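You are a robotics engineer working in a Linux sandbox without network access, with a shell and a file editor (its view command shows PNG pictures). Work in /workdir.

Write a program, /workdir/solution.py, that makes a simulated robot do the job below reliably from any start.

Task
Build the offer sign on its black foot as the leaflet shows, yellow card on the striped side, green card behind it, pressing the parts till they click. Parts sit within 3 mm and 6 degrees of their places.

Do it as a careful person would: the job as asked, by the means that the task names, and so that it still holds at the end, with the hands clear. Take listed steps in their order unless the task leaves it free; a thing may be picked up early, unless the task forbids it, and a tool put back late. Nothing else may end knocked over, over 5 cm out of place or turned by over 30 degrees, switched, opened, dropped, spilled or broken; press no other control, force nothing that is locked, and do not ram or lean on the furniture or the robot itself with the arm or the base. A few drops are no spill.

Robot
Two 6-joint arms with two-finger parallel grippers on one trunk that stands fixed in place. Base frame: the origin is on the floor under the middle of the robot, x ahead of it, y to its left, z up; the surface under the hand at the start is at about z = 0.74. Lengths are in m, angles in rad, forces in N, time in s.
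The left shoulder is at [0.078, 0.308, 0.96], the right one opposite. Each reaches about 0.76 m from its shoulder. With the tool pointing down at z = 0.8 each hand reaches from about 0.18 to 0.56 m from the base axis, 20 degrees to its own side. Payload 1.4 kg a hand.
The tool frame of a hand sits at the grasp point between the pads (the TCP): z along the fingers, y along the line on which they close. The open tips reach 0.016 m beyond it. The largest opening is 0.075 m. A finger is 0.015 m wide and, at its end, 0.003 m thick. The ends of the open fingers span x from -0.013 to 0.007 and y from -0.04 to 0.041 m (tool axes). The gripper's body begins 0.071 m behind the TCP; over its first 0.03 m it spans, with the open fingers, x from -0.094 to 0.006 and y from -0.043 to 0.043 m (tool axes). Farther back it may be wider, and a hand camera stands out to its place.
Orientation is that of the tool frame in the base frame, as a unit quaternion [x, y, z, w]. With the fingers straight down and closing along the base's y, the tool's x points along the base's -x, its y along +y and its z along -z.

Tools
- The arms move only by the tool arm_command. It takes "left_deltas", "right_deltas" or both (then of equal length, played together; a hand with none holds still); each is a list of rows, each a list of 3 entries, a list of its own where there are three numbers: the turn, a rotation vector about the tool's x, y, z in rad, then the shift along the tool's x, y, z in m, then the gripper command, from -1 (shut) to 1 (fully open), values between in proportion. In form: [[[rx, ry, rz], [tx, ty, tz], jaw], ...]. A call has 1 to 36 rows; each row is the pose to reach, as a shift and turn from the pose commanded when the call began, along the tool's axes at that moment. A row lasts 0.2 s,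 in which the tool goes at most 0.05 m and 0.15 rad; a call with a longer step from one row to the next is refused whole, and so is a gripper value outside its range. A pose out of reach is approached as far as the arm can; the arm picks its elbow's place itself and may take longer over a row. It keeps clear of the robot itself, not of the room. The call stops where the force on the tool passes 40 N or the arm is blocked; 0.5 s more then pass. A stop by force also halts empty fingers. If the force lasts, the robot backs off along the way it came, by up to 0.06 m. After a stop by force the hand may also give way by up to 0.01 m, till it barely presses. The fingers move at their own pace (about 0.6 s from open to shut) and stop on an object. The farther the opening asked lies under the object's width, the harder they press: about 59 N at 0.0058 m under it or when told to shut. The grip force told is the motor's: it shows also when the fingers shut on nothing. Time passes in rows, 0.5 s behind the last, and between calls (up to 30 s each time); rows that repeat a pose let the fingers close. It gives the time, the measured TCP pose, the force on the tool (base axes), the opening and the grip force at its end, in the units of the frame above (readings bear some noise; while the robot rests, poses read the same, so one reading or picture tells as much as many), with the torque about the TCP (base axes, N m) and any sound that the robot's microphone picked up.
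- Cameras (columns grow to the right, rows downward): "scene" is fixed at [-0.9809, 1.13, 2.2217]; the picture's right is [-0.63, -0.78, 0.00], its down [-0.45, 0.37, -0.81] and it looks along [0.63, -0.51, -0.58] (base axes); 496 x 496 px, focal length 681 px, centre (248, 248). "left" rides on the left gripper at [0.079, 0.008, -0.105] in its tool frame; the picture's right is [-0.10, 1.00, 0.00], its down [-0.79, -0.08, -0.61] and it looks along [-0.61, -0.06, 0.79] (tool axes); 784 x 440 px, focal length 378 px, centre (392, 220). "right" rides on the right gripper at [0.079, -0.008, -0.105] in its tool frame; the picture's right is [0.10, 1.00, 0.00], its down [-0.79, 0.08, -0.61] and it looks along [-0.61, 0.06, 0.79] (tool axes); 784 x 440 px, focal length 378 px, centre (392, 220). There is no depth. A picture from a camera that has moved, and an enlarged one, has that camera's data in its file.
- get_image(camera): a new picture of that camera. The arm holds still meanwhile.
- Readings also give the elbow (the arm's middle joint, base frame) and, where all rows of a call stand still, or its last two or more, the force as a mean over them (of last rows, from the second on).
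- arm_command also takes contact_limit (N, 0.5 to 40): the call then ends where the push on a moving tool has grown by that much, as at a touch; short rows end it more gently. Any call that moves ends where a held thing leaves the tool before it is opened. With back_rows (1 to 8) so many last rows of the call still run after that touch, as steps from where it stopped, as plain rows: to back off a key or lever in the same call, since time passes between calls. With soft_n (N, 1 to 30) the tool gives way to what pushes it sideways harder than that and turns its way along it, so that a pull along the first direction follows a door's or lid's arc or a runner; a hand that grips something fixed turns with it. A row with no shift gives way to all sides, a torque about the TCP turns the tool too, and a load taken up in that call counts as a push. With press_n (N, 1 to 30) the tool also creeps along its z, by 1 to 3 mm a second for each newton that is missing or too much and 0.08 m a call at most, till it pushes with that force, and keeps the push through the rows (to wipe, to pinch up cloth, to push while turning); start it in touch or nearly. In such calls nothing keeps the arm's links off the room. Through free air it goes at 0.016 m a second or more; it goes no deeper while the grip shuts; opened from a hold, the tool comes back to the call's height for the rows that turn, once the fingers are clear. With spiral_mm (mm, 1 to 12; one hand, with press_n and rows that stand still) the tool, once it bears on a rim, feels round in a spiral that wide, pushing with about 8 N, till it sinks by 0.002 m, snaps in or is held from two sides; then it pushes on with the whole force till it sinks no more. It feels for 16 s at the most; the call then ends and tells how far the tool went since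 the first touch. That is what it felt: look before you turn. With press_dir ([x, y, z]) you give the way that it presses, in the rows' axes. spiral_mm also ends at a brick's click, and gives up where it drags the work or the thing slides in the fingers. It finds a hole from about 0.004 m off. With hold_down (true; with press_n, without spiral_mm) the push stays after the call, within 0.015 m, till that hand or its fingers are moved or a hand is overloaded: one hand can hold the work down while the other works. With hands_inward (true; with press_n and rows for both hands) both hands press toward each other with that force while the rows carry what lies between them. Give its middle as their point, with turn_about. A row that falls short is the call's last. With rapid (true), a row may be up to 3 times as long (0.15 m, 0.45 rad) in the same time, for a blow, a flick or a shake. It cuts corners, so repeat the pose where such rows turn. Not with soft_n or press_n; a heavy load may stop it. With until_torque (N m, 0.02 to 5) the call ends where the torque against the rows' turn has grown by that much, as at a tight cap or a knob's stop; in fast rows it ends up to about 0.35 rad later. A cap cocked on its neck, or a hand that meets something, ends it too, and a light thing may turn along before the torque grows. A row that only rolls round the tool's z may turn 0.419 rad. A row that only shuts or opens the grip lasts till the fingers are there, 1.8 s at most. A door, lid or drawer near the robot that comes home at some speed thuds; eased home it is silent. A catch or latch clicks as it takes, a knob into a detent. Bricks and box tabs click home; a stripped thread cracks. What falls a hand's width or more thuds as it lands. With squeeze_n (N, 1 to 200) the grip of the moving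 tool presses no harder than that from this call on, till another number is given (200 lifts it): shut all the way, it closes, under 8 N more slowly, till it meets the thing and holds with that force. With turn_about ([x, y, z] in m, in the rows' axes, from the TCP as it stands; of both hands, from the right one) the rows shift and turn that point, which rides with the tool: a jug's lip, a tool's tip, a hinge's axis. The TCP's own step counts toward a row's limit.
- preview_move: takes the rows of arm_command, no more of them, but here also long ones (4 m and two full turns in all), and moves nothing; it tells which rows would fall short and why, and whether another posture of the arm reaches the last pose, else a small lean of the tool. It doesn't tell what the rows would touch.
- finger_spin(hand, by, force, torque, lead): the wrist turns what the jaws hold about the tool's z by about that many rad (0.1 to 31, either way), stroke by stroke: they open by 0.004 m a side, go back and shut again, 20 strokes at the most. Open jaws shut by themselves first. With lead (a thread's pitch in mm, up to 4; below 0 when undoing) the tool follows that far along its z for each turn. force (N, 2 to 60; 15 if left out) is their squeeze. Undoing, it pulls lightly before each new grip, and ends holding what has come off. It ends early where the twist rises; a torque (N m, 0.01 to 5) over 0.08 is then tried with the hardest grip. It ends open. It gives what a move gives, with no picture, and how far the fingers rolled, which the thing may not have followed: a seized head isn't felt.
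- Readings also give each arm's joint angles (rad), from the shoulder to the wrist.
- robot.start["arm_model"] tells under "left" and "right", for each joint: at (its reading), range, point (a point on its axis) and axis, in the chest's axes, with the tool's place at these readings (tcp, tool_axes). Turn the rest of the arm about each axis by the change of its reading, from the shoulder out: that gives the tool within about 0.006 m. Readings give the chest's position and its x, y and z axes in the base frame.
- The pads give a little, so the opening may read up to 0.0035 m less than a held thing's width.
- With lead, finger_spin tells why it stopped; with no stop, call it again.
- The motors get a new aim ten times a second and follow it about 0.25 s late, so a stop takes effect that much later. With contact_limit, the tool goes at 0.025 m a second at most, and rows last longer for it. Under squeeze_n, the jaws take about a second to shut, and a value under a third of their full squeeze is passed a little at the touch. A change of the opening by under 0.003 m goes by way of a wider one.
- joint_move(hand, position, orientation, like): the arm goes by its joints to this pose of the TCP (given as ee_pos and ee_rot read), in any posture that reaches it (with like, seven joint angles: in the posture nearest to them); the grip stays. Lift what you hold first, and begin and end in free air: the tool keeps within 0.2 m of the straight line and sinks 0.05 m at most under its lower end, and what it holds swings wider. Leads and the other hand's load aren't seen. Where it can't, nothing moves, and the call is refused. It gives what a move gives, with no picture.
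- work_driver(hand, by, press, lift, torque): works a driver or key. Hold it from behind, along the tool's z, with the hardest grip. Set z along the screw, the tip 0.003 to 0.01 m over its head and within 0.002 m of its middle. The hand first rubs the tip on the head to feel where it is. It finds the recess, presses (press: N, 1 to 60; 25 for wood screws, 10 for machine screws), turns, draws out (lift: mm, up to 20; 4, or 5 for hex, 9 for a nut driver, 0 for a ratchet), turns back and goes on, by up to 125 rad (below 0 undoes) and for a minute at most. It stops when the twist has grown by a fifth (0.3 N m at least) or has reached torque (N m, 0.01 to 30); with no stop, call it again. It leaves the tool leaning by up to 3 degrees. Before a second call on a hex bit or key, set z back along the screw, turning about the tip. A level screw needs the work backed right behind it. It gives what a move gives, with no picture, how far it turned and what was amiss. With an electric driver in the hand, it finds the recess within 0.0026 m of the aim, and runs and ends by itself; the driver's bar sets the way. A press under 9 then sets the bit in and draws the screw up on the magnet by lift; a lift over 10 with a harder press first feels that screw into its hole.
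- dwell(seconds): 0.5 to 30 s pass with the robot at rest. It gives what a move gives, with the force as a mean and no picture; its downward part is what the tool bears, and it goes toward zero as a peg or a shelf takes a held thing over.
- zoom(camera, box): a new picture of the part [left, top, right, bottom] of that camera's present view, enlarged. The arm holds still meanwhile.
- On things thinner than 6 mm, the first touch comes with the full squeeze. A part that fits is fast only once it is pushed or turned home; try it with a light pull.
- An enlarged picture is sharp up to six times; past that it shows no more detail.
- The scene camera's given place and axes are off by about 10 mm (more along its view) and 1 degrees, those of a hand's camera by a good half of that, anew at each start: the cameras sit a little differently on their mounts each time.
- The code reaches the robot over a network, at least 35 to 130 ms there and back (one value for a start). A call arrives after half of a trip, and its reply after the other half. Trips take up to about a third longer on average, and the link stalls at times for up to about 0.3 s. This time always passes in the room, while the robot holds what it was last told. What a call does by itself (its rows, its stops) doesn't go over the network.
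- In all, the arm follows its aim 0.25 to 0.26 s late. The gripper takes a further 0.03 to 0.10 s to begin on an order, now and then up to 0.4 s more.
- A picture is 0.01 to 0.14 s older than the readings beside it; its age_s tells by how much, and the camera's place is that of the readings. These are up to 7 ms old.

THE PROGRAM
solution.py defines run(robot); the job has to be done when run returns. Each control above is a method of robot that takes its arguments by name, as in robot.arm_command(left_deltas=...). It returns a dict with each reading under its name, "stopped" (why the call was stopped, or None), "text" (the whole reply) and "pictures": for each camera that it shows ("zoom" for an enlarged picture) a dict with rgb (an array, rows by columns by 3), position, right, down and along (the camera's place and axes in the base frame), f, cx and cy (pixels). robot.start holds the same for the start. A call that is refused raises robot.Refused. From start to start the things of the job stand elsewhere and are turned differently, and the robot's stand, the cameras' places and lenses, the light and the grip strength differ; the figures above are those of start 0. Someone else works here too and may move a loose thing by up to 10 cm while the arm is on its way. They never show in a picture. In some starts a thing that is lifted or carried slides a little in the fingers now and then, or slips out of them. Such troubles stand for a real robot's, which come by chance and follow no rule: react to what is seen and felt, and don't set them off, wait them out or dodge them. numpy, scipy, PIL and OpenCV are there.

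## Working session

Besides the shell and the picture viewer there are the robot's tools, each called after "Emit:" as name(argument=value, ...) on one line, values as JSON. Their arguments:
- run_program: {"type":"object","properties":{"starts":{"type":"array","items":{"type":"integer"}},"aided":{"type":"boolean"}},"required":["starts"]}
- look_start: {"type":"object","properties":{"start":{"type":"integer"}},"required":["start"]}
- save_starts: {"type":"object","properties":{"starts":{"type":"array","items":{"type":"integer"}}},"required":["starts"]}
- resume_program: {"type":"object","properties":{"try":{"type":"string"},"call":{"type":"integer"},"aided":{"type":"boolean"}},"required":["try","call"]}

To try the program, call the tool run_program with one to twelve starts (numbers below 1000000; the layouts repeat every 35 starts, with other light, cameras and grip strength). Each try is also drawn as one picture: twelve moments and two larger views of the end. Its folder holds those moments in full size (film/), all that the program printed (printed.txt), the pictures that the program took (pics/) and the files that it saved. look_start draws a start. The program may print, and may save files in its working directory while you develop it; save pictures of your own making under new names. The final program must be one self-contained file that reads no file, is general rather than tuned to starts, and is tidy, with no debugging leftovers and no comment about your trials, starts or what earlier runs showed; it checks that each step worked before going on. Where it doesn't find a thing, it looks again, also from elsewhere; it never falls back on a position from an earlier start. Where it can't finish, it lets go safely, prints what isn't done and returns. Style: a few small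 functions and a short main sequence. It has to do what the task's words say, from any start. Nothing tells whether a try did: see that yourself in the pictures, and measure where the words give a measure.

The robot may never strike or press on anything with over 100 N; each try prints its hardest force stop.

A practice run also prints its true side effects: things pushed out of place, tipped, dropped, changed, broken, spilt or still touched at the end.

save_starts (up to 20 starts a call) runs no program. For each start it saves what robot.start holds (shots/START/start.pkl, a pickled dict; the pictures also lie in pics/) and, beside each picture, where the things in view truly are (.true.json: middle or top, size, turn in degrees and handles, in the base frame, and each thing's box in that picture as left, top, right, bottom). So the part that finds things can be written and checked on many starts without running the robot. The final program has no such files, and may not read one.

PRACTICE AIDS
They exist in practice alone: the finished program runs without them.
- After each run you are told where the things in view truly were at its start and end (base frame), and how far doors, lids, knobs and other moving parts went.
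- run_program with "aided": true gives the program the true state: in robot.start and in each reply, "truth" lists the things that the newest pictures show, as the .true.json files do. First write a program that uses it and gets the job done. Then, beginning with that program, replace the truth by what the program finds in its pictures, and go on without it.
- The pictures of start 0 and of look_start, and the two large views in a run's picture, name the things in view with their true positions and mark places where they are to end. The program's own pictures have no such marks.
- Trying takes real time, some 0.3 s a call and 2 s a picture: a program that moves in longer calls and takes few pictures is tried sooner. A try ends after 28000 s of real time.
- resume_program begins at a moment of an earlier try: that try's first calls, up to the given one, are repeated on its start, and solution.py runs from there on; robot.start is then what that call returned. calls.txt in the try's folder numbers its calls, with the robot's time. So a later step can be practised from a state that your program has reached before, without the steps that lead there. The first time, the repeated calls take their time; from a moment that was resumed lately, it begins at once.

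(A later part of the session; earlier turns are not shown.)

```bash
cd /workdir && wc -l src/*.py && cat src/a_geom.py src/b_shape.py src/c_parts.py
```

```text
  158 src/a_geom.py
  124 src/b_shape.py
  103 src/c_parts.py
  190 src/d_see.py
  128 src/e_world.py
  171 src/f_rig.py
  193 src/g_find.py
  279 src/h_plan.py
  345 src/i_job.py
 1691 total
"""Builds the offer sign: stem, arrow, frame, green card, yellow card, top rail and star on the foot.

Every part has a small solid model whose edges are fitted to the hand cameras' pictures. One Kalman
filter holds the parts' poses and the arms' reading errors. One hand sets a part, the other watches.
"""
import collections
import copy
import itertools

import cv2
import numpy as np
from scipy.spatial import ConvexHull
from scipy.spatial.transform import Rotation

MM, DEG = 1e-3, np.pi / 180
TABLE = 0.74
SIDES = ('left', 'right')
OTHER = {'left': 'right', 'right': 'left'}
UP = np.array([0.0, 0.0, 1.0])


class Trouble(Exception):
    """A step did not work."""


# ---------------------------------------------------------------- poses

def norm(v):
    return np.linalg.norm(v, axis=-1)


def unit(v):
    return v / (norm(v)[..., None] + 1e-12)


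def pose(shift=(0, 0, 0), turn=(0, 0, 0)):
    T = np.eye(4)
    T[:3, :3] = cv2.Rodrigues(np.array(turn, float))[0]
    T[:3, 3] = shift
    return T


def from_twist(x):
    return pose(x[:3], x[3:])


def to_twist(T):
    R = T[:3, :3]
    w = np.array([R[2, 1] - R[1, 2], R[0, 2] - R[2, 0], R[1, 0] - R[0, 1]]) / 2
    sine, cosine = norm(w), (np.trace(R) - 1) / 2
    if cosine < -0.9:
        return np.r_[T[:3, 3], Rotation.from_matrix(R).as_rotvec()]
    return np.r_[T[:3, 3], w * (np.arctan2(sine, cosine) / sine if sine > 1e-9 else 1.0)]


def inv(T):
    out = np.eye(4)
    out[:3, :3] = T[:3, :3].T
    out[:3, 3] = -T[:3, :3].T @ T[:3, 3]
    return out


def adjoint(T):
    """Turns a small twist in the frame T into the same motion in the frame that T is given in."""
    (x, y, z), A = T[:3, 3], np.zeros((6, 6))
    A[:3, :3] = A[3:, 3:] = T[:3, :3]
    A[:3, 3:] = np.array([[0, -z, y], [z, 0, -x], [-y, x, 0]]) @ T[:3, :3]
    return A


def apply(T, points):
    return np.asarray(points) @ T[:3, :3].T + T[:3, 3]


def yawed(angle, shift=(0, 0, 0)):
    return pose(shift, (0, 0, angle))


def raised(T, height):
    return pose((0, 0, height)) @ T


def drawn_back(T, distance):
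    return T @ pose((0, 0, -distance))


def gap(A, B):
    """Distance and angle between two poses."""
    x = to_twist(inv(A) @ B)
    return norm(x[:3]), norm(x[3:])


def spread(*values):
    """Standard deviations of a twist, given in mm and degrees."""
    return np.array(values) * np.repeat([MM, DEG], 3)


# ---------------------------------------------------------------- arm kinematics

SHOULDER = {'left': np.array([0.06, 0.3, 0.96]), 'right': np.array([0.06, -0.3, 0.96])}
SHOULDER_OUT, UPPER_ARM, WRIST_DROP = 0.02, 0.264, 0.074
FOREARM, FOREARM_SKEW = np.hypot(0.245, 0.06), np.arctan2(0.06, 0.245)
WRIST_TO_TCP = np.array([0.044, 0.0, 0.1663])
JOINT_LOW, JOINT_HIGH = np.array([-2.0, -1.3, 0.4, -1.535, -1.535, -2.059]), np.array([2.0, 2.0, 3.0, 1.535, 1.535, 2.059])
STIFFNESS = np.array([80.0, 80.0, 80.0, 10.0, 10.0, 10.0])
LINK_MASSES = ((1, (0, 0, 0.13), 1.3), (2, (0, 0, 0.125), 1.0), (2, (0, 0, 0.25), 0.45), (3, (0, 0, -0.07), 0.45), (5, (0, 0, -0.056), 0.8))
DOWN = pose(turn=(0, np.pi, 0))


def pointing(place, yaw, tilt):
    """A tool pose whose fingers lean forward from straight down."""
    return yawed(yaw, place) @ pose(turn=(0, -tilt, 0)) @ DOWN


def solve_arm(side, T):
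    """The joint angles for one or many tool poses; out of reach, the elbow's lies beyond its limit."""
    x, y, z = np.moveaxis(T[..., :3, 3] - T[..., :3, :3] @ WRIST_TO_TCP - SHOULDER[side], -1, 0)
    swing, R = np.arctan2(y, x), np.moveaxis(T[..., :3, :3] * (-1, 1, -1), (-2, -1), (0, 1))
    out, across = np.cos(swing) * R[0] + np.sin(swing) * R[1], np.cos(swing) * R[1] - np.sin(swing) * R[0]
    pitch, lean, roll = np.arctan2(out[2], R[2, 2]), -np.arcsin(np.clip(across[2], -1, 1)), np.arctan2(across[0], across[1])
    r, z = np.hypot(x, y) + WRIST_DROP * np.sin(pitch) - SHOULDER_OUT, z + WRIST_DROP * np.cos(pitch)
    a, b, d = UPPER_ARM, FOREARM, np.hypot(r, z)
    lift = np.arctan2(r, z) - np.arccos(np.clip((a * a + d * d - b * b) / (2 * a * d), -1, 1))
    bend = np.arccos(np.clip((d * d - a * a - b * b) / (2 * a * b), -1, 1)) + FOREARM_SKEW
    return np.stack([swing, lift, bend, pitch + np.pi - lift - bend, lean, roll], -1)


def room(q):
    """How far the joints are from their nearest limit."""
    return np.minimum(q - JOINT_LOW, JOINT_HIGH - q).min(-1)


def links(side, q):
    """The frames of the six links, each at its joint, and the tool's."""
    steps = (pose(SHOULDER[side], (0, 0, q[0])), pose((SHOULDER_OUT, 0, 0), (0, q[1], 0)),
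             pose((0, 0, UPPER_ARM), (0, q[2] - FOREARM_SKEW, 0)), pose((0, 0, FOREARM), (0, q[3] + FOREARM_SKEW - np.pi, 0)),
             pose((0, 0, -WRIST_DROP), (q[4], 0, 0)), yawed(q[5]), DOWN @ pose(WRIST_TO_TCP))
    return np.array(list(itertools.accumulate(steps, np.matmul)))


def joint_twists(frames):
    """In columns, the motion that each joint gives, in the base frame."""
    axes = frames[np.arange(6), :3, (2, 1, 1, 1, 0, 2)]
    return np.c_[np.cross(frames[:6, :3, 3], axes), axes].T


def joint_torques(frames, force, point):
    return np.r_[force, np.cross(point, force)] @ joint_twists(frames)


def gravity_torques(frames):
    moments = np.zeros((6, 6))
    for link, point, mass in LINK_MASSES:
        x, y, _ = apply(frames[link], point)
        moments[:, :link + 1] += 9.8 * mass * np.array([[0, 0, -1, -y, x, 0]]).T
    return (moments * joint_twists(frames)).sum(0)


# ---------------------------------------------------------------- solid models

def ring(z, half_x, half_y, x=0.0, y=0.0):
    return [(x - half_x, y - half_y, z), (x + half_x, y - half_y, z), (x + half_x, y + half_y, z), (x - half_x, y + half_y, z)]


def circle(z, radius, x=0.0, count=12):
    return [(x + radius * np.cos(a), radius * np.sin(a), z) for a in np.arange(count) * 2 * np.pi / count]


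def block(z0, z1, *outline):
    return [ring(z0, *outline), ring(z1, *outline)]


def loop(points):
    return points + points[:1]


def plate(outline, half):
    """An upright flat piece with this (x, z) outline."""
    return [[(x, y, z) for x, z in outline] for y in (-half, half)]


class Shape:
    """Convex solids, each a stack of rings in mm, with points along their edges and along flat marks.

    tint: the colours in which it outdoes its surroundings; bevels: each solid's edge radius;
    smooth: solids that show only their rims; inner: solids that are seen against the shape itself.
    """

    def __init__(self, solids, marks=(), tint=(0, 0, 0), bevels=(), smooth=(), inner=(), light=(0, 0, 1), step=0.5, trusted=None):
        solids = [np.array(s, float) * MM for s in solids]
        self.tint, self.light, self.step = np.array(tint, float), np.array(light, float), step * MM
        planes, edges = [], []
        for k, rings in enumerate(solids):
            faces, lines = self.faces_and_edges(rings)
            planes.append(faces)
            edges += [line + (bevels[k] * MM if k < len(bevels) else 0.0, k in smooth, k in inner, False) for line in lines]
        for mark in marks:
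            mark = np.array(mark, float) * MM
            normal = unit(np.cross(mark[1] - mark[0], mark[2] - mark[1]) * 1e6)
            edges += [(a, b, normal, normal, 0.0, False, False, True) for a, b in zip(mark, mark[1:])]
        self.planes = np.vstack(planes)
        self.starts = np.cumsum([0] + [len(p) for p in planes[:-1]])
        self.corners = np.vstack([s.reshape(-1, 3) for s in solids])
        self.centre = (self.corners.min(0) + self.corners.max(0)) / 2
        self.radius = norm(self.corners - self.centre).max()
        self.sample(edges, trusted)

    @staticmethod
    def faces_and_edges(rings):
        middle, count = rings.mean((0, 1)), rings.shape[1]

        def face(corners):
            centre = corners.mean(0)
            normal = unit(np.cross(corners - centre, np.roll(corners, -1, 0) - centre).sum(0) * 1e6)
            normal = normal * np.sign(normal @ (centre - middle))
            return np.r_[normal, normal @ centre]
        walls = [[face(np.array([a[i - 1], a[i], b[i], b[i - 1]])) for i in range(count)] for a, b in zip(rings, rings[1:])]
        layers = [[face(rings[0])] * count] + walls + [[face(rings[-1])] * count]
        lines = [(r[i - 1], r[i], layers[k][i][:3], layers[k + 1][i][:3]) for k, r in enumerate(rings) for i in range(count)]
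        lines += [(rings[k, i - 1], rings[k + 1, i - 1], wall[i - 1][:3], wall[i][:3]) for k, wall in enumerate(walls) for i in range(count)]
        box = np.c_[np.r_[np.eye(3), -np.eye(3)], np.r_[rings.max((0, 1)), -rings.min((0, 1))]]
        return np.unique(np.vstack([layers[0][0], layers[-1][0], *sum(walls, []), box]).round(8) + 0.0, axis=0), lines

    def sample(self, edges, trusted):
        """Points along the edges that show, for fitting, and sparser dots along all of them, for clearance."""
        a, b, *traits = (np.array(column) for column in zip(*edges))
        counts = np.maximum(1, (norm(b - a) / self.step).astype(int))
        edge = np.repeat(np.arange(len(edges)), counts)
        points = a[edge] + (b - a)[edge] * np.concatenate([(np.arange(n) + 0.5) / n for n in counts])[:, None]
        along, n1, n2, bevel, smooth, inner, mark = (v[edge] for v in [unit(b - a)] + traits)
        keep = self.distance(points) > -0.05 * MM
        for own, other in ((n1, n2), (n2, n1)):
            beyond = points + 0.4 * MM * unit(other - own * np.sum(own * other, 1, keepdims=True))
            keep &= mark | (self.distance(beyond - 0.1 * MM * own) >= 0) | (self.distance(beyond + 0.1 * MM * own) <= 0)
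        self.dots = np.vstack([np.unique(self.corners, axis=0), points[keep & ~mark][::12]])
        if trusted:
            keep &= trusted(points / MM, along)
        self.points, self.along, self.n1, self.n2, self.bevel, self.smooth, self.inner, self.mark = (
            v[keep] for v in (points, along, n1, n2, bevel, smooth, inner, mark))

    def distance(self, points):
        """About how far the points lie outside the shape."""
        outside = self.planes[:, :3] @ points.T - self.planes[:, 3:]
        return np.maximum.reduceat(outside, self.starts).min(0)

    def hides(self, points, eye, grow):
        """Whether the shape, grown by a margin, lies between each point and the eye."""
        near = points @ self.planes[:, :3].T - self.planes[:, 3] - grow
        far = self.planes[:, :3] @ eye - self.planes[:, 3] - grow
        with np.errstate(divide='ignore', invalid='ignore'):
            cross = near / (near - far)
        enter = np.where(near > 0, np.where(far > 0, 2.0, cross), 0.0)
        leave = np.where((near <= 0) & (far > 0), cross, 1.0)
        return (np.maximum.reduceat(enter, self.starts, axis=1) < np.minimum.reduceat(leave, self.starts, axis=1)).any(1)


def clearance(bodies, others, enough=0.03):
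    """The least distance between two lists of placed shapes, as far as it is under enough."""
    centres = np.array([apply(T, shape.centre) for shape, T in bodies])
    radii = np.array([shape.radius for shape, _ in bodies])
    for other, place in others:
        back = inv(place)
        for k in np.flatnonzero(other.distance(apply(back, centres)) - radii < enough):
            shape, T = bodies[k][0], back @ bodies[k][1]
            enough = min(enough, other.distance(apply(T, shape.dots)).min(), shape.distance(apply(inv(T), other.dots)).min())
    return enough


def hidden(points, eye, bodies, grow):
    """Whether one of the placed shapes lies between each point and the eye."""
    covered = np.zeros(len(points), bool)
    sight = points - eye
    for shape, T in bodies:
        centre = apply(T, shape.centre) - eye
        nearest = sight * np.clip(sight @ centre / np.sum(sight * sight, 1), 0, 1)[:, None]
        close = ~covered & (norm(nearest - centre) < shape.radius + 2 * grow)
        if close.any():
            back = inv(T)
            covered[close] = shape.hides(apply(back, points[close] - (2 * grow + 0.5 * MM) * unit(sight[close])), apply(back, eye), grow)
    return covered


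# ---------------------------------------------------------------- the parts, the robot and the room

def frame_solids():
    solids = [block(0, 16.3, 11.8, 9.1), block(16.3, 23.8, 59.6, 9)]
    for s in (-1, 1):
        solids += [block(23.8, 98.3, 3.15, 9, s * 56.45), [circle(z, r, s * 56.3) for z, r in ((98.3, 2.3), (103, 2.3), (105.4, 1.5))]]
        solids += [[ring(z, 2.8, (9 - y) / 2, s * 50.5, k * (9 + y) / 2) for z, y in ((23.8, 5.4), (93.4, 5.4), (97.4, 7.8))] for k in (-1, 1)]
        solids += [[ring(z, 2.8, y, s * 50.5) for z, y in ((23.8, 2.3), (93.4, 2.3), (97.4, 1.2))]]
    return solids


def star_solids():
    rim = [(r * np.sin(k * 15 * DEG), 36 + r * np.cos(k * 15 * DEG)) for k, r in enumerate([27, 21] * 12)]
    return [block(0, 13.5, 12, 8)] + [plate([(0, 36), rim[k - 1], rim[k], rim[k + 1]], 2) for k in range(0, 24, 2)]


def finger_solids(s, off=0.0):
    rings = ((16, 6.1, -3.7, 0.4, 3.1), (13, 6.2, -7.5, 0.1, 3.7), (-11.5, 6.5, -29.5, 1.1, 7.9), (-40, 6.9, -49.6, 1.7, 19.5),
             (-54, 7, -62, 1.7, 25), (-54.5, 7, -94, 1.7, 25), (-71, 7, -94, 1.7, 25))
    rings = [[(x, s * (off + y), z) for x, y in ((back, inner), (front, inner), (front, outer), (back, outer))] for z, front, back, inner, outer in rings]
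    return list(zip(rings, rings[1:]))


CARD = Shape([block(0, 73, 52.2, 1)], [[(-s * 52.2, s, 52.4), (s * 52.2, s, 52.4), (s * 52.2, s, 51.8)] for s in (-1, 1)],
             tint=(0, 1, -1), bevels=[0.1], light=(1, 0, 1))
SHAPES = {
    'foot': Shape([block(0, 12, 60, 40), block(12, 34, 15, 15)], [loop(ring(34, 8.35, 8.35))[::-1], loop(ring(12.3, 40, 4, 0, -32.1))],
                  tint=(-1, -1, -1), bevels=[3, 0.4]),
    'stem': Shape([[ring(0, 7.6, 7.6), ring(2.4, 8, 8), ring(75, 8, 8)], [ring(75, 5.5, 5.5), ring(85.7, 5.5, 5.5), ring(88, 4.4, 4.4)]], bevels=[0.4] * 2),
    'arrow': Shape([block(0, 22, 13, 13), plate([(13, 0), (45, 0), (65.8, 10.8), (65.8, 11.2), (45, 22), (13, 22)], 2)],
                   [loop(ring(22, 8.56, 8.56))[::-1]], tint=(1, -1, 0), bevels=[0.4] * 2),
    'frame': Shape(frame_solids(), tint=(-1, -1, -1), bevels=[0.4] * 2 + [0.5, 0, 0.3, 0.3, 0.3] * 2, smooth=(3, 8)),
    'green card': CARD,
    'yellow card': CARD,
    'rail': Shape([block(0, 11.5, 62.7, 9), [ring(11.5, 3.5, 3.5), ring(18, 3.5, 3.5), ring(20.3, 2.75, 2.75)]],
                  [loop(circle(11.5, 2.87, x))[::-1] for x in (-56.3, 56.3)], tint=(0, 0, 1), bevels=[0.3] * 2, inner=[1]),
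    'star': Shape(star_solids(), tint=(1, 0, -1), bevels=[0.4] + [0.2] * 12),
    'block': Shape([block(0, 23.5, 65.2, 80.2)], bevels=[0.3]),
    'fingers': Shape(finger_solids(-1, 37.5) + finger_solids(1, 37.5), tint=(-1, -1, -1), smooth=range(12),
                     trusted=lambda points, along: (points[:, 2] > -36) & ((abs(along[:, 2]) > 0.2) | (points[:, 2] > 15.5))),
}
FINGERS = {s: Shape(finger_solids(s)) for s in (-1, 1)}
PALM = Shape([block(-108, -59, 51, 45, -44), block(-200, -108, 30, 30, -44)], step=1)
CAMERA = Shape([block(-140, -99, 21, 25, 93), block(-129, -115, 45, 14, 30)], step=1)
LINKS = {2: Shape([block(-30, 285, 45, 42, -15)], step=2), 3: Shape([block(-50, 35, 36, 36), block(-104, -28, 34, 31, 59)], step=1.5)}
TRUNK = Shape([block(792, 858, 164, 450), block(858, 1500, 45, 45, -35)] + [block(858, 1000, 52, 52, 60, y) for y in (-300, 300)], step=4)
TABLE_TOP = Shape([block(640, 740, 800, 1200, 600)], step=200)
LEAFLET = Shape([[ring(740, 100, 600, 100), ring(1010, 100, 600, 180)]], step=200)


class Grips:
    """Tool poses in a part's frame, from (point in mm, closing axis, width in mm, cost), at these tilts about the closing axis."""

    def __init__(self, places, tilts, short=0):
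        axes = {'x': (0, 0, np.pi / 2), 'y': (0, 0, 0), 'z': (np.pi / 2, 0, 0)}
        rows = [(drawn_back(pose(np.array(point) * MM, axes[axis]) @ pointing((0, 0, 0), flip, tilt * DEG), short * MM), width * MM, cost)
                for point, axis, width, cost in places for flip in (0, np.pi) for tilt in tilts]
        self.poses, self.widths, self.costs = (np.array(column) for column in zip(*rows))


class Part:
    """How a part is held and where it goes; lengths in mm, in the part's own frame.

    grips: for setting it; pinches: for picking it up however it lies; mate, seat: the part that takes it, and where;
    turns: its symmetry; entry: how far over the seat it begins to fit tightly; clear: how far over it it is free;
    span: how far from its middle it fits; play: how exactly it is aimed; short: how far over the seat it is let go.
    """

    def __init__(self, grips, pinches, mate=None, seat=(0, 0, 0), turns=1, entry=0, clear=0, span=8, play=0.8, short=0, snaps=True):
        self.grips, self.pinches = Grips(grips, range(-30, 76, 5)), Grips(pinches or grips, range(0, 360, 10), 8)
        self.mate, self.seat, self.snaps = mate, pose(np.array(seat) * MM), snaps
        self.turns = np.array([yawed(k * 2 * np.pi / turns) for k in range(turns)])
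        self.entry, self.clear, self.span, self.play, self.short = np.array([entry, max(entry, clear), span, play, short]) * MM


def mirrored(*places):
    return [((s * x, y, z), *rest) for (x, y, z), *rest in places for s in (-1, 1)]


CARD_GRIPS = [((0, 0, 78), 'y', 2, 0)] + mirrored(((20, 0, 78), 'y', 2, 1))
CARD_PINCHES = [((0, 0, 7), 'y', 2, 0)] + mirrored(*[((45, 0, z), 'y', 2, z / 60) for z in (8, 36, 65)], *[((x, 0, 36.5), 'z', 73, 5) for x in (14, 38)])
PARTS = {
    'foot': Part([((0, 0, 32), axis, 30, 0) for axis in 'xy'], None),
    'stem': Part([((0, 0, 56), axis, 16, 0) for axis in 'xy'], [((0, 0, z), axis, 16, z / 20) for z in (12, 24, 66) for axis in 'xy'],
                 'foot', (0, 0, 16), turns=4, entry=18),
    'arrow': Part([((0, 0, 20), 'y', 26, 0), ((28, 0, 20), 'y', 4, 4)], [((37, 0, 11), 'z', 22, 0), ((44, 0, 11), 'y', 4, 0), ((0, 0, 11), 'y', 26, 3)],
                  'stem', (0, 0, 18), entry=57, clear=70, play=0.45, snaps=False),
    'frame': Part([((0, 0, 29), 'y', 18, 0)] + mirrored(((6, 0, 29), 'y', 18, 0.8), ((54, 0, 88), 'y', 18, 7), ((53.6, 0, 80), 'x', 12, 6)),
                  [((0, 0, 8), 'x', 23.6, 1)] + mirrored(((53.6, 0, 45), 'x', 12, 0), ((53.6, 0, 80), 'x', 12, 1), ((54, 0, 45), 'y', 18, 0), ((33, 0, 20), 'z', 7.5, 1)),
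                  'stem', (0, 0, 75), turns=2, entry=13, span=5.5),
    'green card': Part(CARD_GRIPS, CARD_PINCHES, 'frame', (0, 3.85, 23.8), turns=2, entry=74, clear=82, span=30, snaps=False),
    'yellow card': Part(CARD_GRIPS, CARD_PINCHES, 'frame', (0, -3.85, 23.8), turns=2, entry=74, clear=82, span=30, short=13, snaps=False),
    'rail': Part([((0, 0, 18.2), 'y', 18, 0)] + mirrored(((42, 0, 19), 'y', 18, 9)), mirrored(((42, 0, 5.75), 'y', 18, 0), ((42, 0, 5.75), 'z', 11.5, 0)),
                 'frame', (0, 0, 98.3), turns=2, entry=7.2, span=40),
    'star': Part([((0, 0, 20), 'y', 16, 0), ((0, 0, 38), 'y', 4, 4), ((0, 0, 52), 'y', 4, 6), ((0, 0, 40), 'x', 54, 8)],
                 [((0, 0, 6), 'x', 24, 0), ((0, 0, 6), 'y', 16, 1), ((0, 0, 36), 'x', 54, 2), ((0, 0, 52), 'y', 4, 1)],
                 'rail', (0, 0, 11.5), turns=2, entry=8.8, span=3.5),
}
STEPS = list(PARTS)[1:]
ON_BLOCK = {'green card': ((0, -0.0585, 0.006), spread(1, 0.7, 0.5, 2.5, 0.5, 1)), 'yellow card': ((0, -0.0135, 0.006), spread(1, 0.7, 0.5, 2.5, 0.5, 1)),
            'frame': ((0, 0.05, 0.0235), spread(0.7, 0.7, 0.5, 0.7, 0.7, 2))}
```

```bash
cd /workdir && cat src/d_see.py src/e_world.py
```

```text
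# ---------------------------------------------------------------- edges in pictures

GAMMA = 1.9
FIT_FLOOR = spread(0.1, 0.1, 0.1, 0.12, 0.12, 0.12)


def camera_pose(data):
    T = pose(data['position'])
    T[:3, :3] = Rotation.from_matrix(np.array([data['right'], data['down'], data['along']]).T).as_matrix()
    return T


class Picture:
    def __init__(self, side, data):
        self.side, self.f, self.middle = side, data['f'], np.array([data['cx'], data['cy']]) - 0.5
        self.rgb = cv2.GaussianBlur(np.asarray(data['rgb'], np.float32) ** GAMMA, (0, 0), 0.9) ** (1 / GAMMA)
        self.size = np.array(self.rgb.shape[1::-1])
        self.grains = {}

    def pixels(self, points):
        return points[..., :2] / np.maximum(points[..., 2:], 1e-3) * self.f + self.middle

    def rays(self, pixels):
        xy = (np.asarray(pixels, float) - self.middle) / self.f
        return np.concatenate([xy, np.ones(xy.shape[:-1] + (1,))], -1)

    def inside(self, pixels, border=0):
        return ((pixels > border) & (pixels < self.size - 1 - border)).all(-1)

    def colours(self, pixels):
        pixels = pixels.astype(np.float32)
        return cv2.remap(self.rgb, pixels[..., 0], pixels[..., 1], cv2.INTER_LINEAR, borderMode=cv2.BORDER_REPLICATE)

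    def grain(self, shrink):
        """Per pixel of the shrunk picture, the doubled direction of its edge, as long as the edge is clear."""
        if shrink not in self.grains:
            small = cv2.resize(self.rgb, None, fx=1 / shrink, fy=1 / shrink, interpolation=cv2.INTER_AREA)
            dx, dy = (cv2.Sobel(small, -1, *d) / 4 / np.sqrt(small.mean(2, keepdims=True) + 15) for d in ((1, 0), (0, 1)))
            xx, yy, xy = (dx * dx).sum(2), (dy * dy).sum(2), (dx * dy).sum(2)
            self.grains[shrink] = cv2.GaussianBlur(np.dstack([xx - yy, 2 * xy]) / (xx + yy + 1.0)[..., None], (0, 0), 0.8)
        return self.grains[shrink]

    def shifts(self, pixels, normals, reach, shrink):
        """The shifts, up to reach, that lay these edge points best on the picture's edges, with their scores."""
        grain, r = self.grain(shrink), int(np.ceil(reach / shrink))
        at = np.round((pixels + 0.5) / shrink - 0.5).astype(int).clip(0, np.array(grain.shape[1::-1]) - 1)
        low, high = at.min(0), at.max(0) + 1
        pattern = np.zeros((high[1] - low[1], high[0] - low[0], 2), np.float32)
        np.add.at(pattern, tuple((at - low).T[::-1]), np.c_[normals[:, 0] ** 2 - normals[:, 1] ** 2, 2 * normals.prod(1)] / len(at))
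        field = np.pad(grain, ((r, r), (r, r), (0, 0)))[low[1]:high[1] + 2 * r, low[0]:high[0] + 2 * r]
        score = cv2.matchTemplate(np.ascontiguousarray(field), pattern, cv2.TM_CCORR)
        y, x = np.nonzero(score == cv2.dilate(score, np.ones((3, 3))))
        return [(np.array([x[k] - r, y[k] - r]) * float(shrink), score[y[k], x[k]]) for k in np.argsort(-score[y, x])[:4]]


class Outline:
    """The edge points of a shape that a picture should show. T and the things that may hide it are in the camera's frame."""

    def __init__(self, picture, shape, T, others, spacing=5.0):
        self.picture = picture
        eye, seen = inv(T)[:3, 3], apply(T, shape.points)
        sight = unit(eye - shape.points)
        face1, face2 = np.sum(shape.n1 * sight, 1), np.sum(shape.n2 * sight, 1)
        rim, sharp = np.minimum(face1, face2) < 0, np.sum(shape.n1 * shape.n2, 1) < 0.8
        at = picture.pixels(seen)
        stride = norm(picture.pixels(apply(T, shape.points + shape.along * shape.step)) - at)
        keep = (np.maximum(face1, face2) > 0) & (rim | shape.mark | (sharp & ~shape.smooth)) & (seen[:, 2] > 0.03)
        k = np.flatnonzero(keep)[np.diff(np.cumsum(stride[keep]) // spacing, prepend=0) > 0]
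        k = k[~shape.hides(shape.points[k] + 0.4 * MM * sight[k], eye, -0.02 * MM)]
        whole = len(k)
        k = k[picture.inside(at[k], 4)]
        for bodies, grow in others:
            k = k[~hidden(seen[k], np.zeros(3), bodies, grow)]
        self.count, self.share = len(k), len(k) / max(whole, 1)
        rim, mark, along, n1, n2, bevel = rim[k, None], shape.mark[k, None], shape.along[k], shape.n1[k], shape.n2[k], shape.bevel[k, None]
        corner = (n1 + n2) / (1.01 + np.sum(n1 * n2, 1, keepdims=True))
        lit = ((abs(n1) - abs(n2)) @ shape.light)[:, None]
        outward = np.where(rim, corner, np.where(mark, np.cross(along, n1), lit * (n2 - n1)))
        across = unit(np.cross(along, sight[k]))
        across *= np.where(np.sum(across * outward, 1, keepdims=True) < 0, -1, 1)
        self.tint = np.where(rim, shape.tint * ~shape.inner[k, None], (mark | (abs(lit) > 0.5)) * np.ones(3))
        self.points = shape.points[k] + bevel * (np.where(rim, across, unit(corner)) - corner)
        self.pixels = picture.pixels(apply(T, self.points))
        square = unit(picture.pixels(apply(T, self.points + along * 0.1 * MM)) - self.pixels)[:, ::-1] * (1, -1)
        self.normals = square * np.sign(np.sum(square * (picture.pixels(apply(T, self.points + across * 0.1 * MM)) - self.pixels), 1))[:, None]
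        scale = picture.f / seen[k, 2]
        self.blur = np.hypot(0.5, scale * (0.12 * MM + (bevel * np.where(rim, 0.15, 0.7))[:, 0]))
        self.worth = np.maximum(spacing, stride[k]) / scale / (12 * MM)

    def motion(self, T):
        """How the points move in the picture with a twist of the shape."""
        seen = apply(T, self.points)
        pull = np.concatenate([np.broadcast_to(np.eye(2), (len(seen), 2, 2)), -seen[:, :2, None] / seen[:, 2:, None]], 2)
        pull = pull * (self.picture.f / seen[:, 2:, None]) @ T[:3, :3]
        return np.concatenate([pull, np.cross(self.points[:, None], pull)], 2)

    def search(self, reach):
        """The strongest steps of colour across each point: where they lie and how clear they are."""
        offsets = np.arange(-reach - 2, reach + 3)
        line = self.pixels[:, None] + self.normals[:, None] * offsets[:, None]
        sideways = (self.normals[:, ::-1] * (1, -1))[:, None]
        profile = sum(self.picture.colours(line + sideways * s) for s in (-2, 0, 2)) / 3
        linear = profile ** GAMMA
        slope = norm(linear[:, 2:] - linear[:, :-2])
        contrast = norm(profile[:, 2:] - profile[:, :-2]) / np.sqrt(profile[:, 1:-1].mean(2) + 15)
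        tinted = np.einsum('nkc,nc->nk', np.log(profile + 10), self.tint)
        fitting = np.where(tinted[:, :-4] - tinted[:, 4:] < -0.01, 0.15, 1.0)
        low, mid, high = slope[:, :-2], slope[:, 1:-1], slope[:, 2:]
        peaks = contrast[:, 1:-1] * ((mid >= low) & (mid > high) & self.picture.inside(line[:, 2:-2], 1))
        best = np.argsort(-peaks * fitting, axis=1)[:, :5]
        low, mid, high, peaks, fitting = (np.take_along_axis(v, best, 1) for v in (low, mid, high, peaks, fitting))
        self.steps = offsets[2:-2][best] + np.clip(0.5 * (low - high) / np.minimum(low - 2 * mid + high, -1e-6), -0.5, 0.5)
        self.clear = fitting * peaks ** 2 / (peaks ** 2 + 0.7 ** 2) * (peaks > 0.25)
        self.clear *= np.minimum(1, 0.15 + peaks / ((peaks * fitting).max(1, keepdims=True) + 1e-6)) ** 0.5

    def misfit(self, T, width):
        """For the shape at T: each point's miss in pixels, and how well an edge backs it."""
        miss = self.steps - np.sum((self.picture.pixels(apply(T, self.points)) - self.pixels) * self.normals, 1)[:, None]
        odds = self.clear * np.exp(-0.5 * miss ** 2 / (width ** 2 + self.blur ** 2)[:, None])
        total = odds.sum(1)
        return (odds * miss).sum(1) / (total + 1e-9), total / (total + 0.25)


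class Fit:
    """A shape's pose in a picture, refined from a guess. expected and doubt are its pose and covariance beforehand."""

    def __init__(self, picture, shape, others, expected, doubt, guess, widths):
        self.T, prior = guess, np.linalg.inv(doubt)
        self.quality = self.score = self.share = self.surprise = 0.0
        for width in widths:
            outline = self.outline = Outline(picture, shape, self.T, others, 4.0 + width)
            if outline.count < 12:
                return
            outline.search(int(3 * width + 5))
            pull = np.einsum('nk,nkj->nj', outline.normals, outline.motion(self.T))
            for _ in range(4):
                miss, backing = outline.misfit(self.T, width)
                weight = backing * outline.worth / (outline.blur ** 2 + 0.25 * (width - widths[-1]) ** 2)
                self.knowledge, off = pull.T @ (pull * weight[:, None]), to_twist(inv(expected) @ self.T)
                self.T = self.T @ from_twist(np.linalg.solve(self.knowledge + prior, pull.T @ (weight * miss) - prior @ off))
        self.quality, self.share, self.surprise = backing.mean(), outline.share, off @ prior @ off
        self.score = backing.sum() / (outline.count + 10) - 0.003 * self.surprise


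def guesses(picture, outline, T, doubt, most=40):
    """Poses at which the outline lies well on the picture's edges, best first, with their scores and coarseness in pixels."""
    root = np.linalg.cholesky(doubt)
    motion = outline.motion(T) @ root
    slide = motion.mean(0)
    back = slide.T @ np.linalg.inv(slide @ slide.T + 0.25 * np.eye(2))
    free = np.eye(6) - back @ slide
    _, sizes, modes = np.linalg.svd(np.einsum('nk,nkj->nj', outline.normals, motion @ free) / np.sqrt(outline.count), full_matrices=False)
    for shrink in (2, 3, 4, 6, 8):
        counts = np.minimum(np.round(2.5 * sizes[:3] / (1.3 * shrink)), 6).astype(int)
        if np.prod(2 * counts + 1) <= most:
            break
    reach, found = min(3.5 * norm(slide).max() + 3, 220), []
    for steps in itertools.product(*[np.arange(-n, n + 1) * 2.5 / (n + 0.5) for n in counts]):
        z = free @ (np.array(steps) @ modes[:3])
        pixels = picture.pixels(apply(T @ from_twist(root @ z), outline.points))
        for shift, score in picture.shifts(pixels, outline.normals, reach, shrink):
            found.append((score - 0.004 * np.sum((z + back @ shift) ** 2), root @ (z + back @ shift), pixels + shift))
    chosen = []
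    for item in sorted(found, key=lambda item: -item[0]):
        if len(chosen) < 5 and all(np.mean(norm(item[2] - other[2])) > 2 * shrink for other in chosen):
            chosen.append(item)
    return [(score, T @ from_twist(twist), shrink) for score, twist, _ in chosen]


def locate(picture, shape, T, doubt, others):
    """The best fit of a shape that is expected at T, or None where the picture would not show it.

    What rival fits of nearly the same merit dispute is left in doubt.
    """
    outline = Outline(picture, shape, T, others)
    if outline.count < 20:
        return None
    starts = [(T, 2)] + [(guess, shrink) for _, guess, shrink in guesses(picture, outline, T, doubt)]
    fits = [Fit(picture, shape, others, T, doubt, guess, (1.5 * shrink, 0.6 * shrink + 0.6, 1.0)) for guess, shrink in starts]
    first = max(fits, key=lambda fit: fit.score)
    best = Fit(picture, shape, others, T, doubt, first.T, (1.2, 0.8))
    if best.quality:
        rivals = [(np.exp((fit.score - first.score) / 0.02), to_twist(inv(first.T) @ fit.T)) for fit in fits if fit.score > first.score - 0.1]
        floor = np.diag(FIT_FLOOR ** 2) + sum(odds * np.outer(d, d) for odds, d in rivals) / sum(odds for odds, _ in rivals)
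        prior, trust = np.linalg.inv(doubt), np.linalg.inv(np.eye(6) + best.knowledge @ floor)
        best.doubt = np.linalg.inv(prior + trust @ best.knowledge)
        best.T = T @ from_twist(best.doubt @ trust @ (prior + best.knowledge) @ to_twist(inv(T) @ best.T))
    return best


# ---------------------------------------------------------------- what is known

PLAY = np.array([0.06, 0.05, 0.06, 0.12, 0.15, 0.22]) * DEG
BACKLASH = 0.13 * DEG
SAG = np.array([0, 0.04, 0.07, 0.55, 0.45, 0]) * DEG
ARM_DOUBT = np.r_[np.array([0.8, 0.8, 0.9, 3, 2.5, 3]) * DEG, PLAY, np.array([0.01, 0.05, 0.15, 0.25, 0.3, 0.01]) * DEG, 0.009, 0.006, 0.003]


class World:
    """A Kalman filter over each arm's errors (joint offsets, play, sag, stand) and the poses of things.

    Each thing rests on a base: the table (None), a hand or another thing.
    """

    def __init__(self):
        sizes = {side: len(ARM_DOUBT) for side in SIDES} | {name: 6 for name in [side + ' camera' for side in SIDES] + list(SHAPES)}
        self.slot = {name: slice(end - size, end) for (name, size), end in zip(sizes.items(), np.cumsum(list(sizes.values())))}
        self.cov = np.diag(np.r_[ARM_DOUBT, ARM_DOUBT, np.zeros(6 * len(sizes) - 12)] ** 2)
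        self.error = {side: np.r_[np.zeros(12), SAG, np.zeros(3)] for side in SIDES}
        self.joints, self.swing, self.width, self.base, self.local = {}, {}, {}, {}, {}

    def read(self, side, q, width):
        self.joints[side], self.width[side] = q, width
        self.drag(side, q[0], BACKLASH)

    def drag(self, side, angle, slack):
        """The arm swings after its first motor only once the slack between them is used up."""
        self.swing[side] = np.clip(self.swing.get(side, angle), angle - slack, angle + slack)

    def stir(self, side, path):
        """A move along this path of joint angles shakes up the joints' play; back at the same place it is much as it was."""
        kept = 0.7 * np.exp(-abs(np.array(path) - self.joints[side]).max(0) / 0.03)
        play = np.arange(6) + 6 + self.slot[side].start
        self.cov[play] *= kept[:, None]
        self.cov[:, play] *= kept
        self.cov[play, play] += (1 - kept ** 2) * PLAY ** 2
        self.error[side][6:12] *= np.exp(-abs(path[-1] - self.joints[side]).max() / 0.08)
        for q in path:
            self.drag(side, q[0], BACKLASH + 0.5 * DEG)

    def true_links(self, side, q):
        offset, play, sag, stand = np.split(self.error[side], [6, 12, 18])
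        lag = np.r_[self.swing[side] - self.joints[side][0], np.zeros(5)]
        return pose(stand) @ links(side, q + lag + offset + play + sag * gravity_torques(links(side, q)))

    def joints_for(self, side, T):
        """The joint readings at which the tool truly is at T; for many poses at once, only roughly."""
        offset, play, sag, stand = np.split(self.error[side], [6, 12, 18])
        q = solve_arm(side, pose(-stand) @ T) - offset - play
        q[..., 0] += np.clip(self.joints[side][0] - self.swing[side] + 2 * (q[..., 0] - self.swing[side]), -BACKLASH, BACKLASH)
        if q.ndim > 1:
            return q - sag * (0, 8, 5, 0.8, 0, 0)
        return q - sag * gravity_torques(links(side, q - sag * gravity_torques(links(side, q))))

    def where(self, name):
        if name in SIDES:
            return self.true_links(name, self.joints[name])[-1]
        return np.eye(4) if name is None else self.where(self.base[name]) @ self.local[name]

    def slope(self, name):
        """How the thing moves, as a twist in the base frame, with each number of the state."""
        if name is None:
            return np.zeros((6, len(self.cov)))
        slope = self.slope(self.base.get(name))
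        if name in SIDES:
            frames = self.true_links(name, self.joints[name])
            twists = joint_twists(frames)
            slope[:, self.slot[name]] = np.c_[twists, twists, twists * gravity_torques(frames), np.eye(6, 3)]
        else:
            slope[:, self.slot[name]] = adjoint(self.where(name))
        return slope

    def between(self, viewer, name):
        """The thing's pose in the viewer's frame, its covariance and its slope, both in the thing's own frame."""
        T = self.where(name)
        slope = adjoint(inv(T)) @ (self.slope(name) - self.slope(viewer))
        return inv(self.where(viewer)) @ T, slope @ self.cov @ slope.T + np.diag((0.3 * FIT_FLOOR) ** 2), slope

    def put(self, name, base, local, doubt):
        self.base[name], self.local[name] = base, local
        self.cov[self.slot[name]] = self.cov[:, self.slot[name]] = 0
        self.loosen(name, doubt)

    def loosen(self, name, doubt):
        """Adds doubt along the base's axes: about the grasp point in a hand, else about the thing's own origin."""
        local = self.local[name]
        A = adjoint(inv(local) if self.base[name] in SIDES else inv(local) @ pose(local[:3, 3])) * doubt
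        self.cov[self.slot[name], self.slot[name]] += A @ A.T

    def forget(self, name):
        self.base.pop(name, None)

    def learn(self, camera, name, fit):
        """Takes in a fit of the thing in that camera's picture."""
        _, doubt, slope = self.between(camera, name)
        gain = self.cov @ slope.T @ np.linalg.inv(doubt)
        for _ in range(3):
            step = gain @ to_twist(inv(self.where(name)) @ self.where(camera) @ fit.T)
            for side in SIDES:
                self.error[side] += step[self.slot[side]]
            for thing in self.base:
                self.local[thing] = self.local[thing] @ from_twist(step[self.slot[thing]])
        self.cov -= gain @ (doubt - fit.doubt) @ gain.T
        self.cov = (self.cov + self.cov.T) / 2

    def stack(self, name):
        """The thing and all that it rests on, the lowest first."""
        return self.stack(self.base.get(name)) + [name] if name in SHAPES else []

    def carrier(self, name):
        """The hand that holds the thing, or None."""
        return self.base.get(self.stack(name)[0]) if name in SHAPES else name

    def scene(self, *without):
        return {name: self.where(name) for name in SHAPES if self.stack(name)[0] in self.base and name not in without}

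    def arm(self, side, q=None, width=None, as_read=False):
        """The placed shapes of an arm, the two fingers and the palm first."""
        frames = (links if as_read else self.true_links)(side, self.joints[side] if q is None else q)
        T, width = frames[-1], self.width[side] if width is None else width
        return ([(FINGERS[s], T @ pose((0, s * width / 2, 0))) for s in FINGERS] + [(PALM, T), (CAMERA, T)]
                + [(shape, frames[k]) for k, shape in LINKS.items()])


def placed(scene):
    return [(SHAPES[name], T) for name, T in scene.items()]
```

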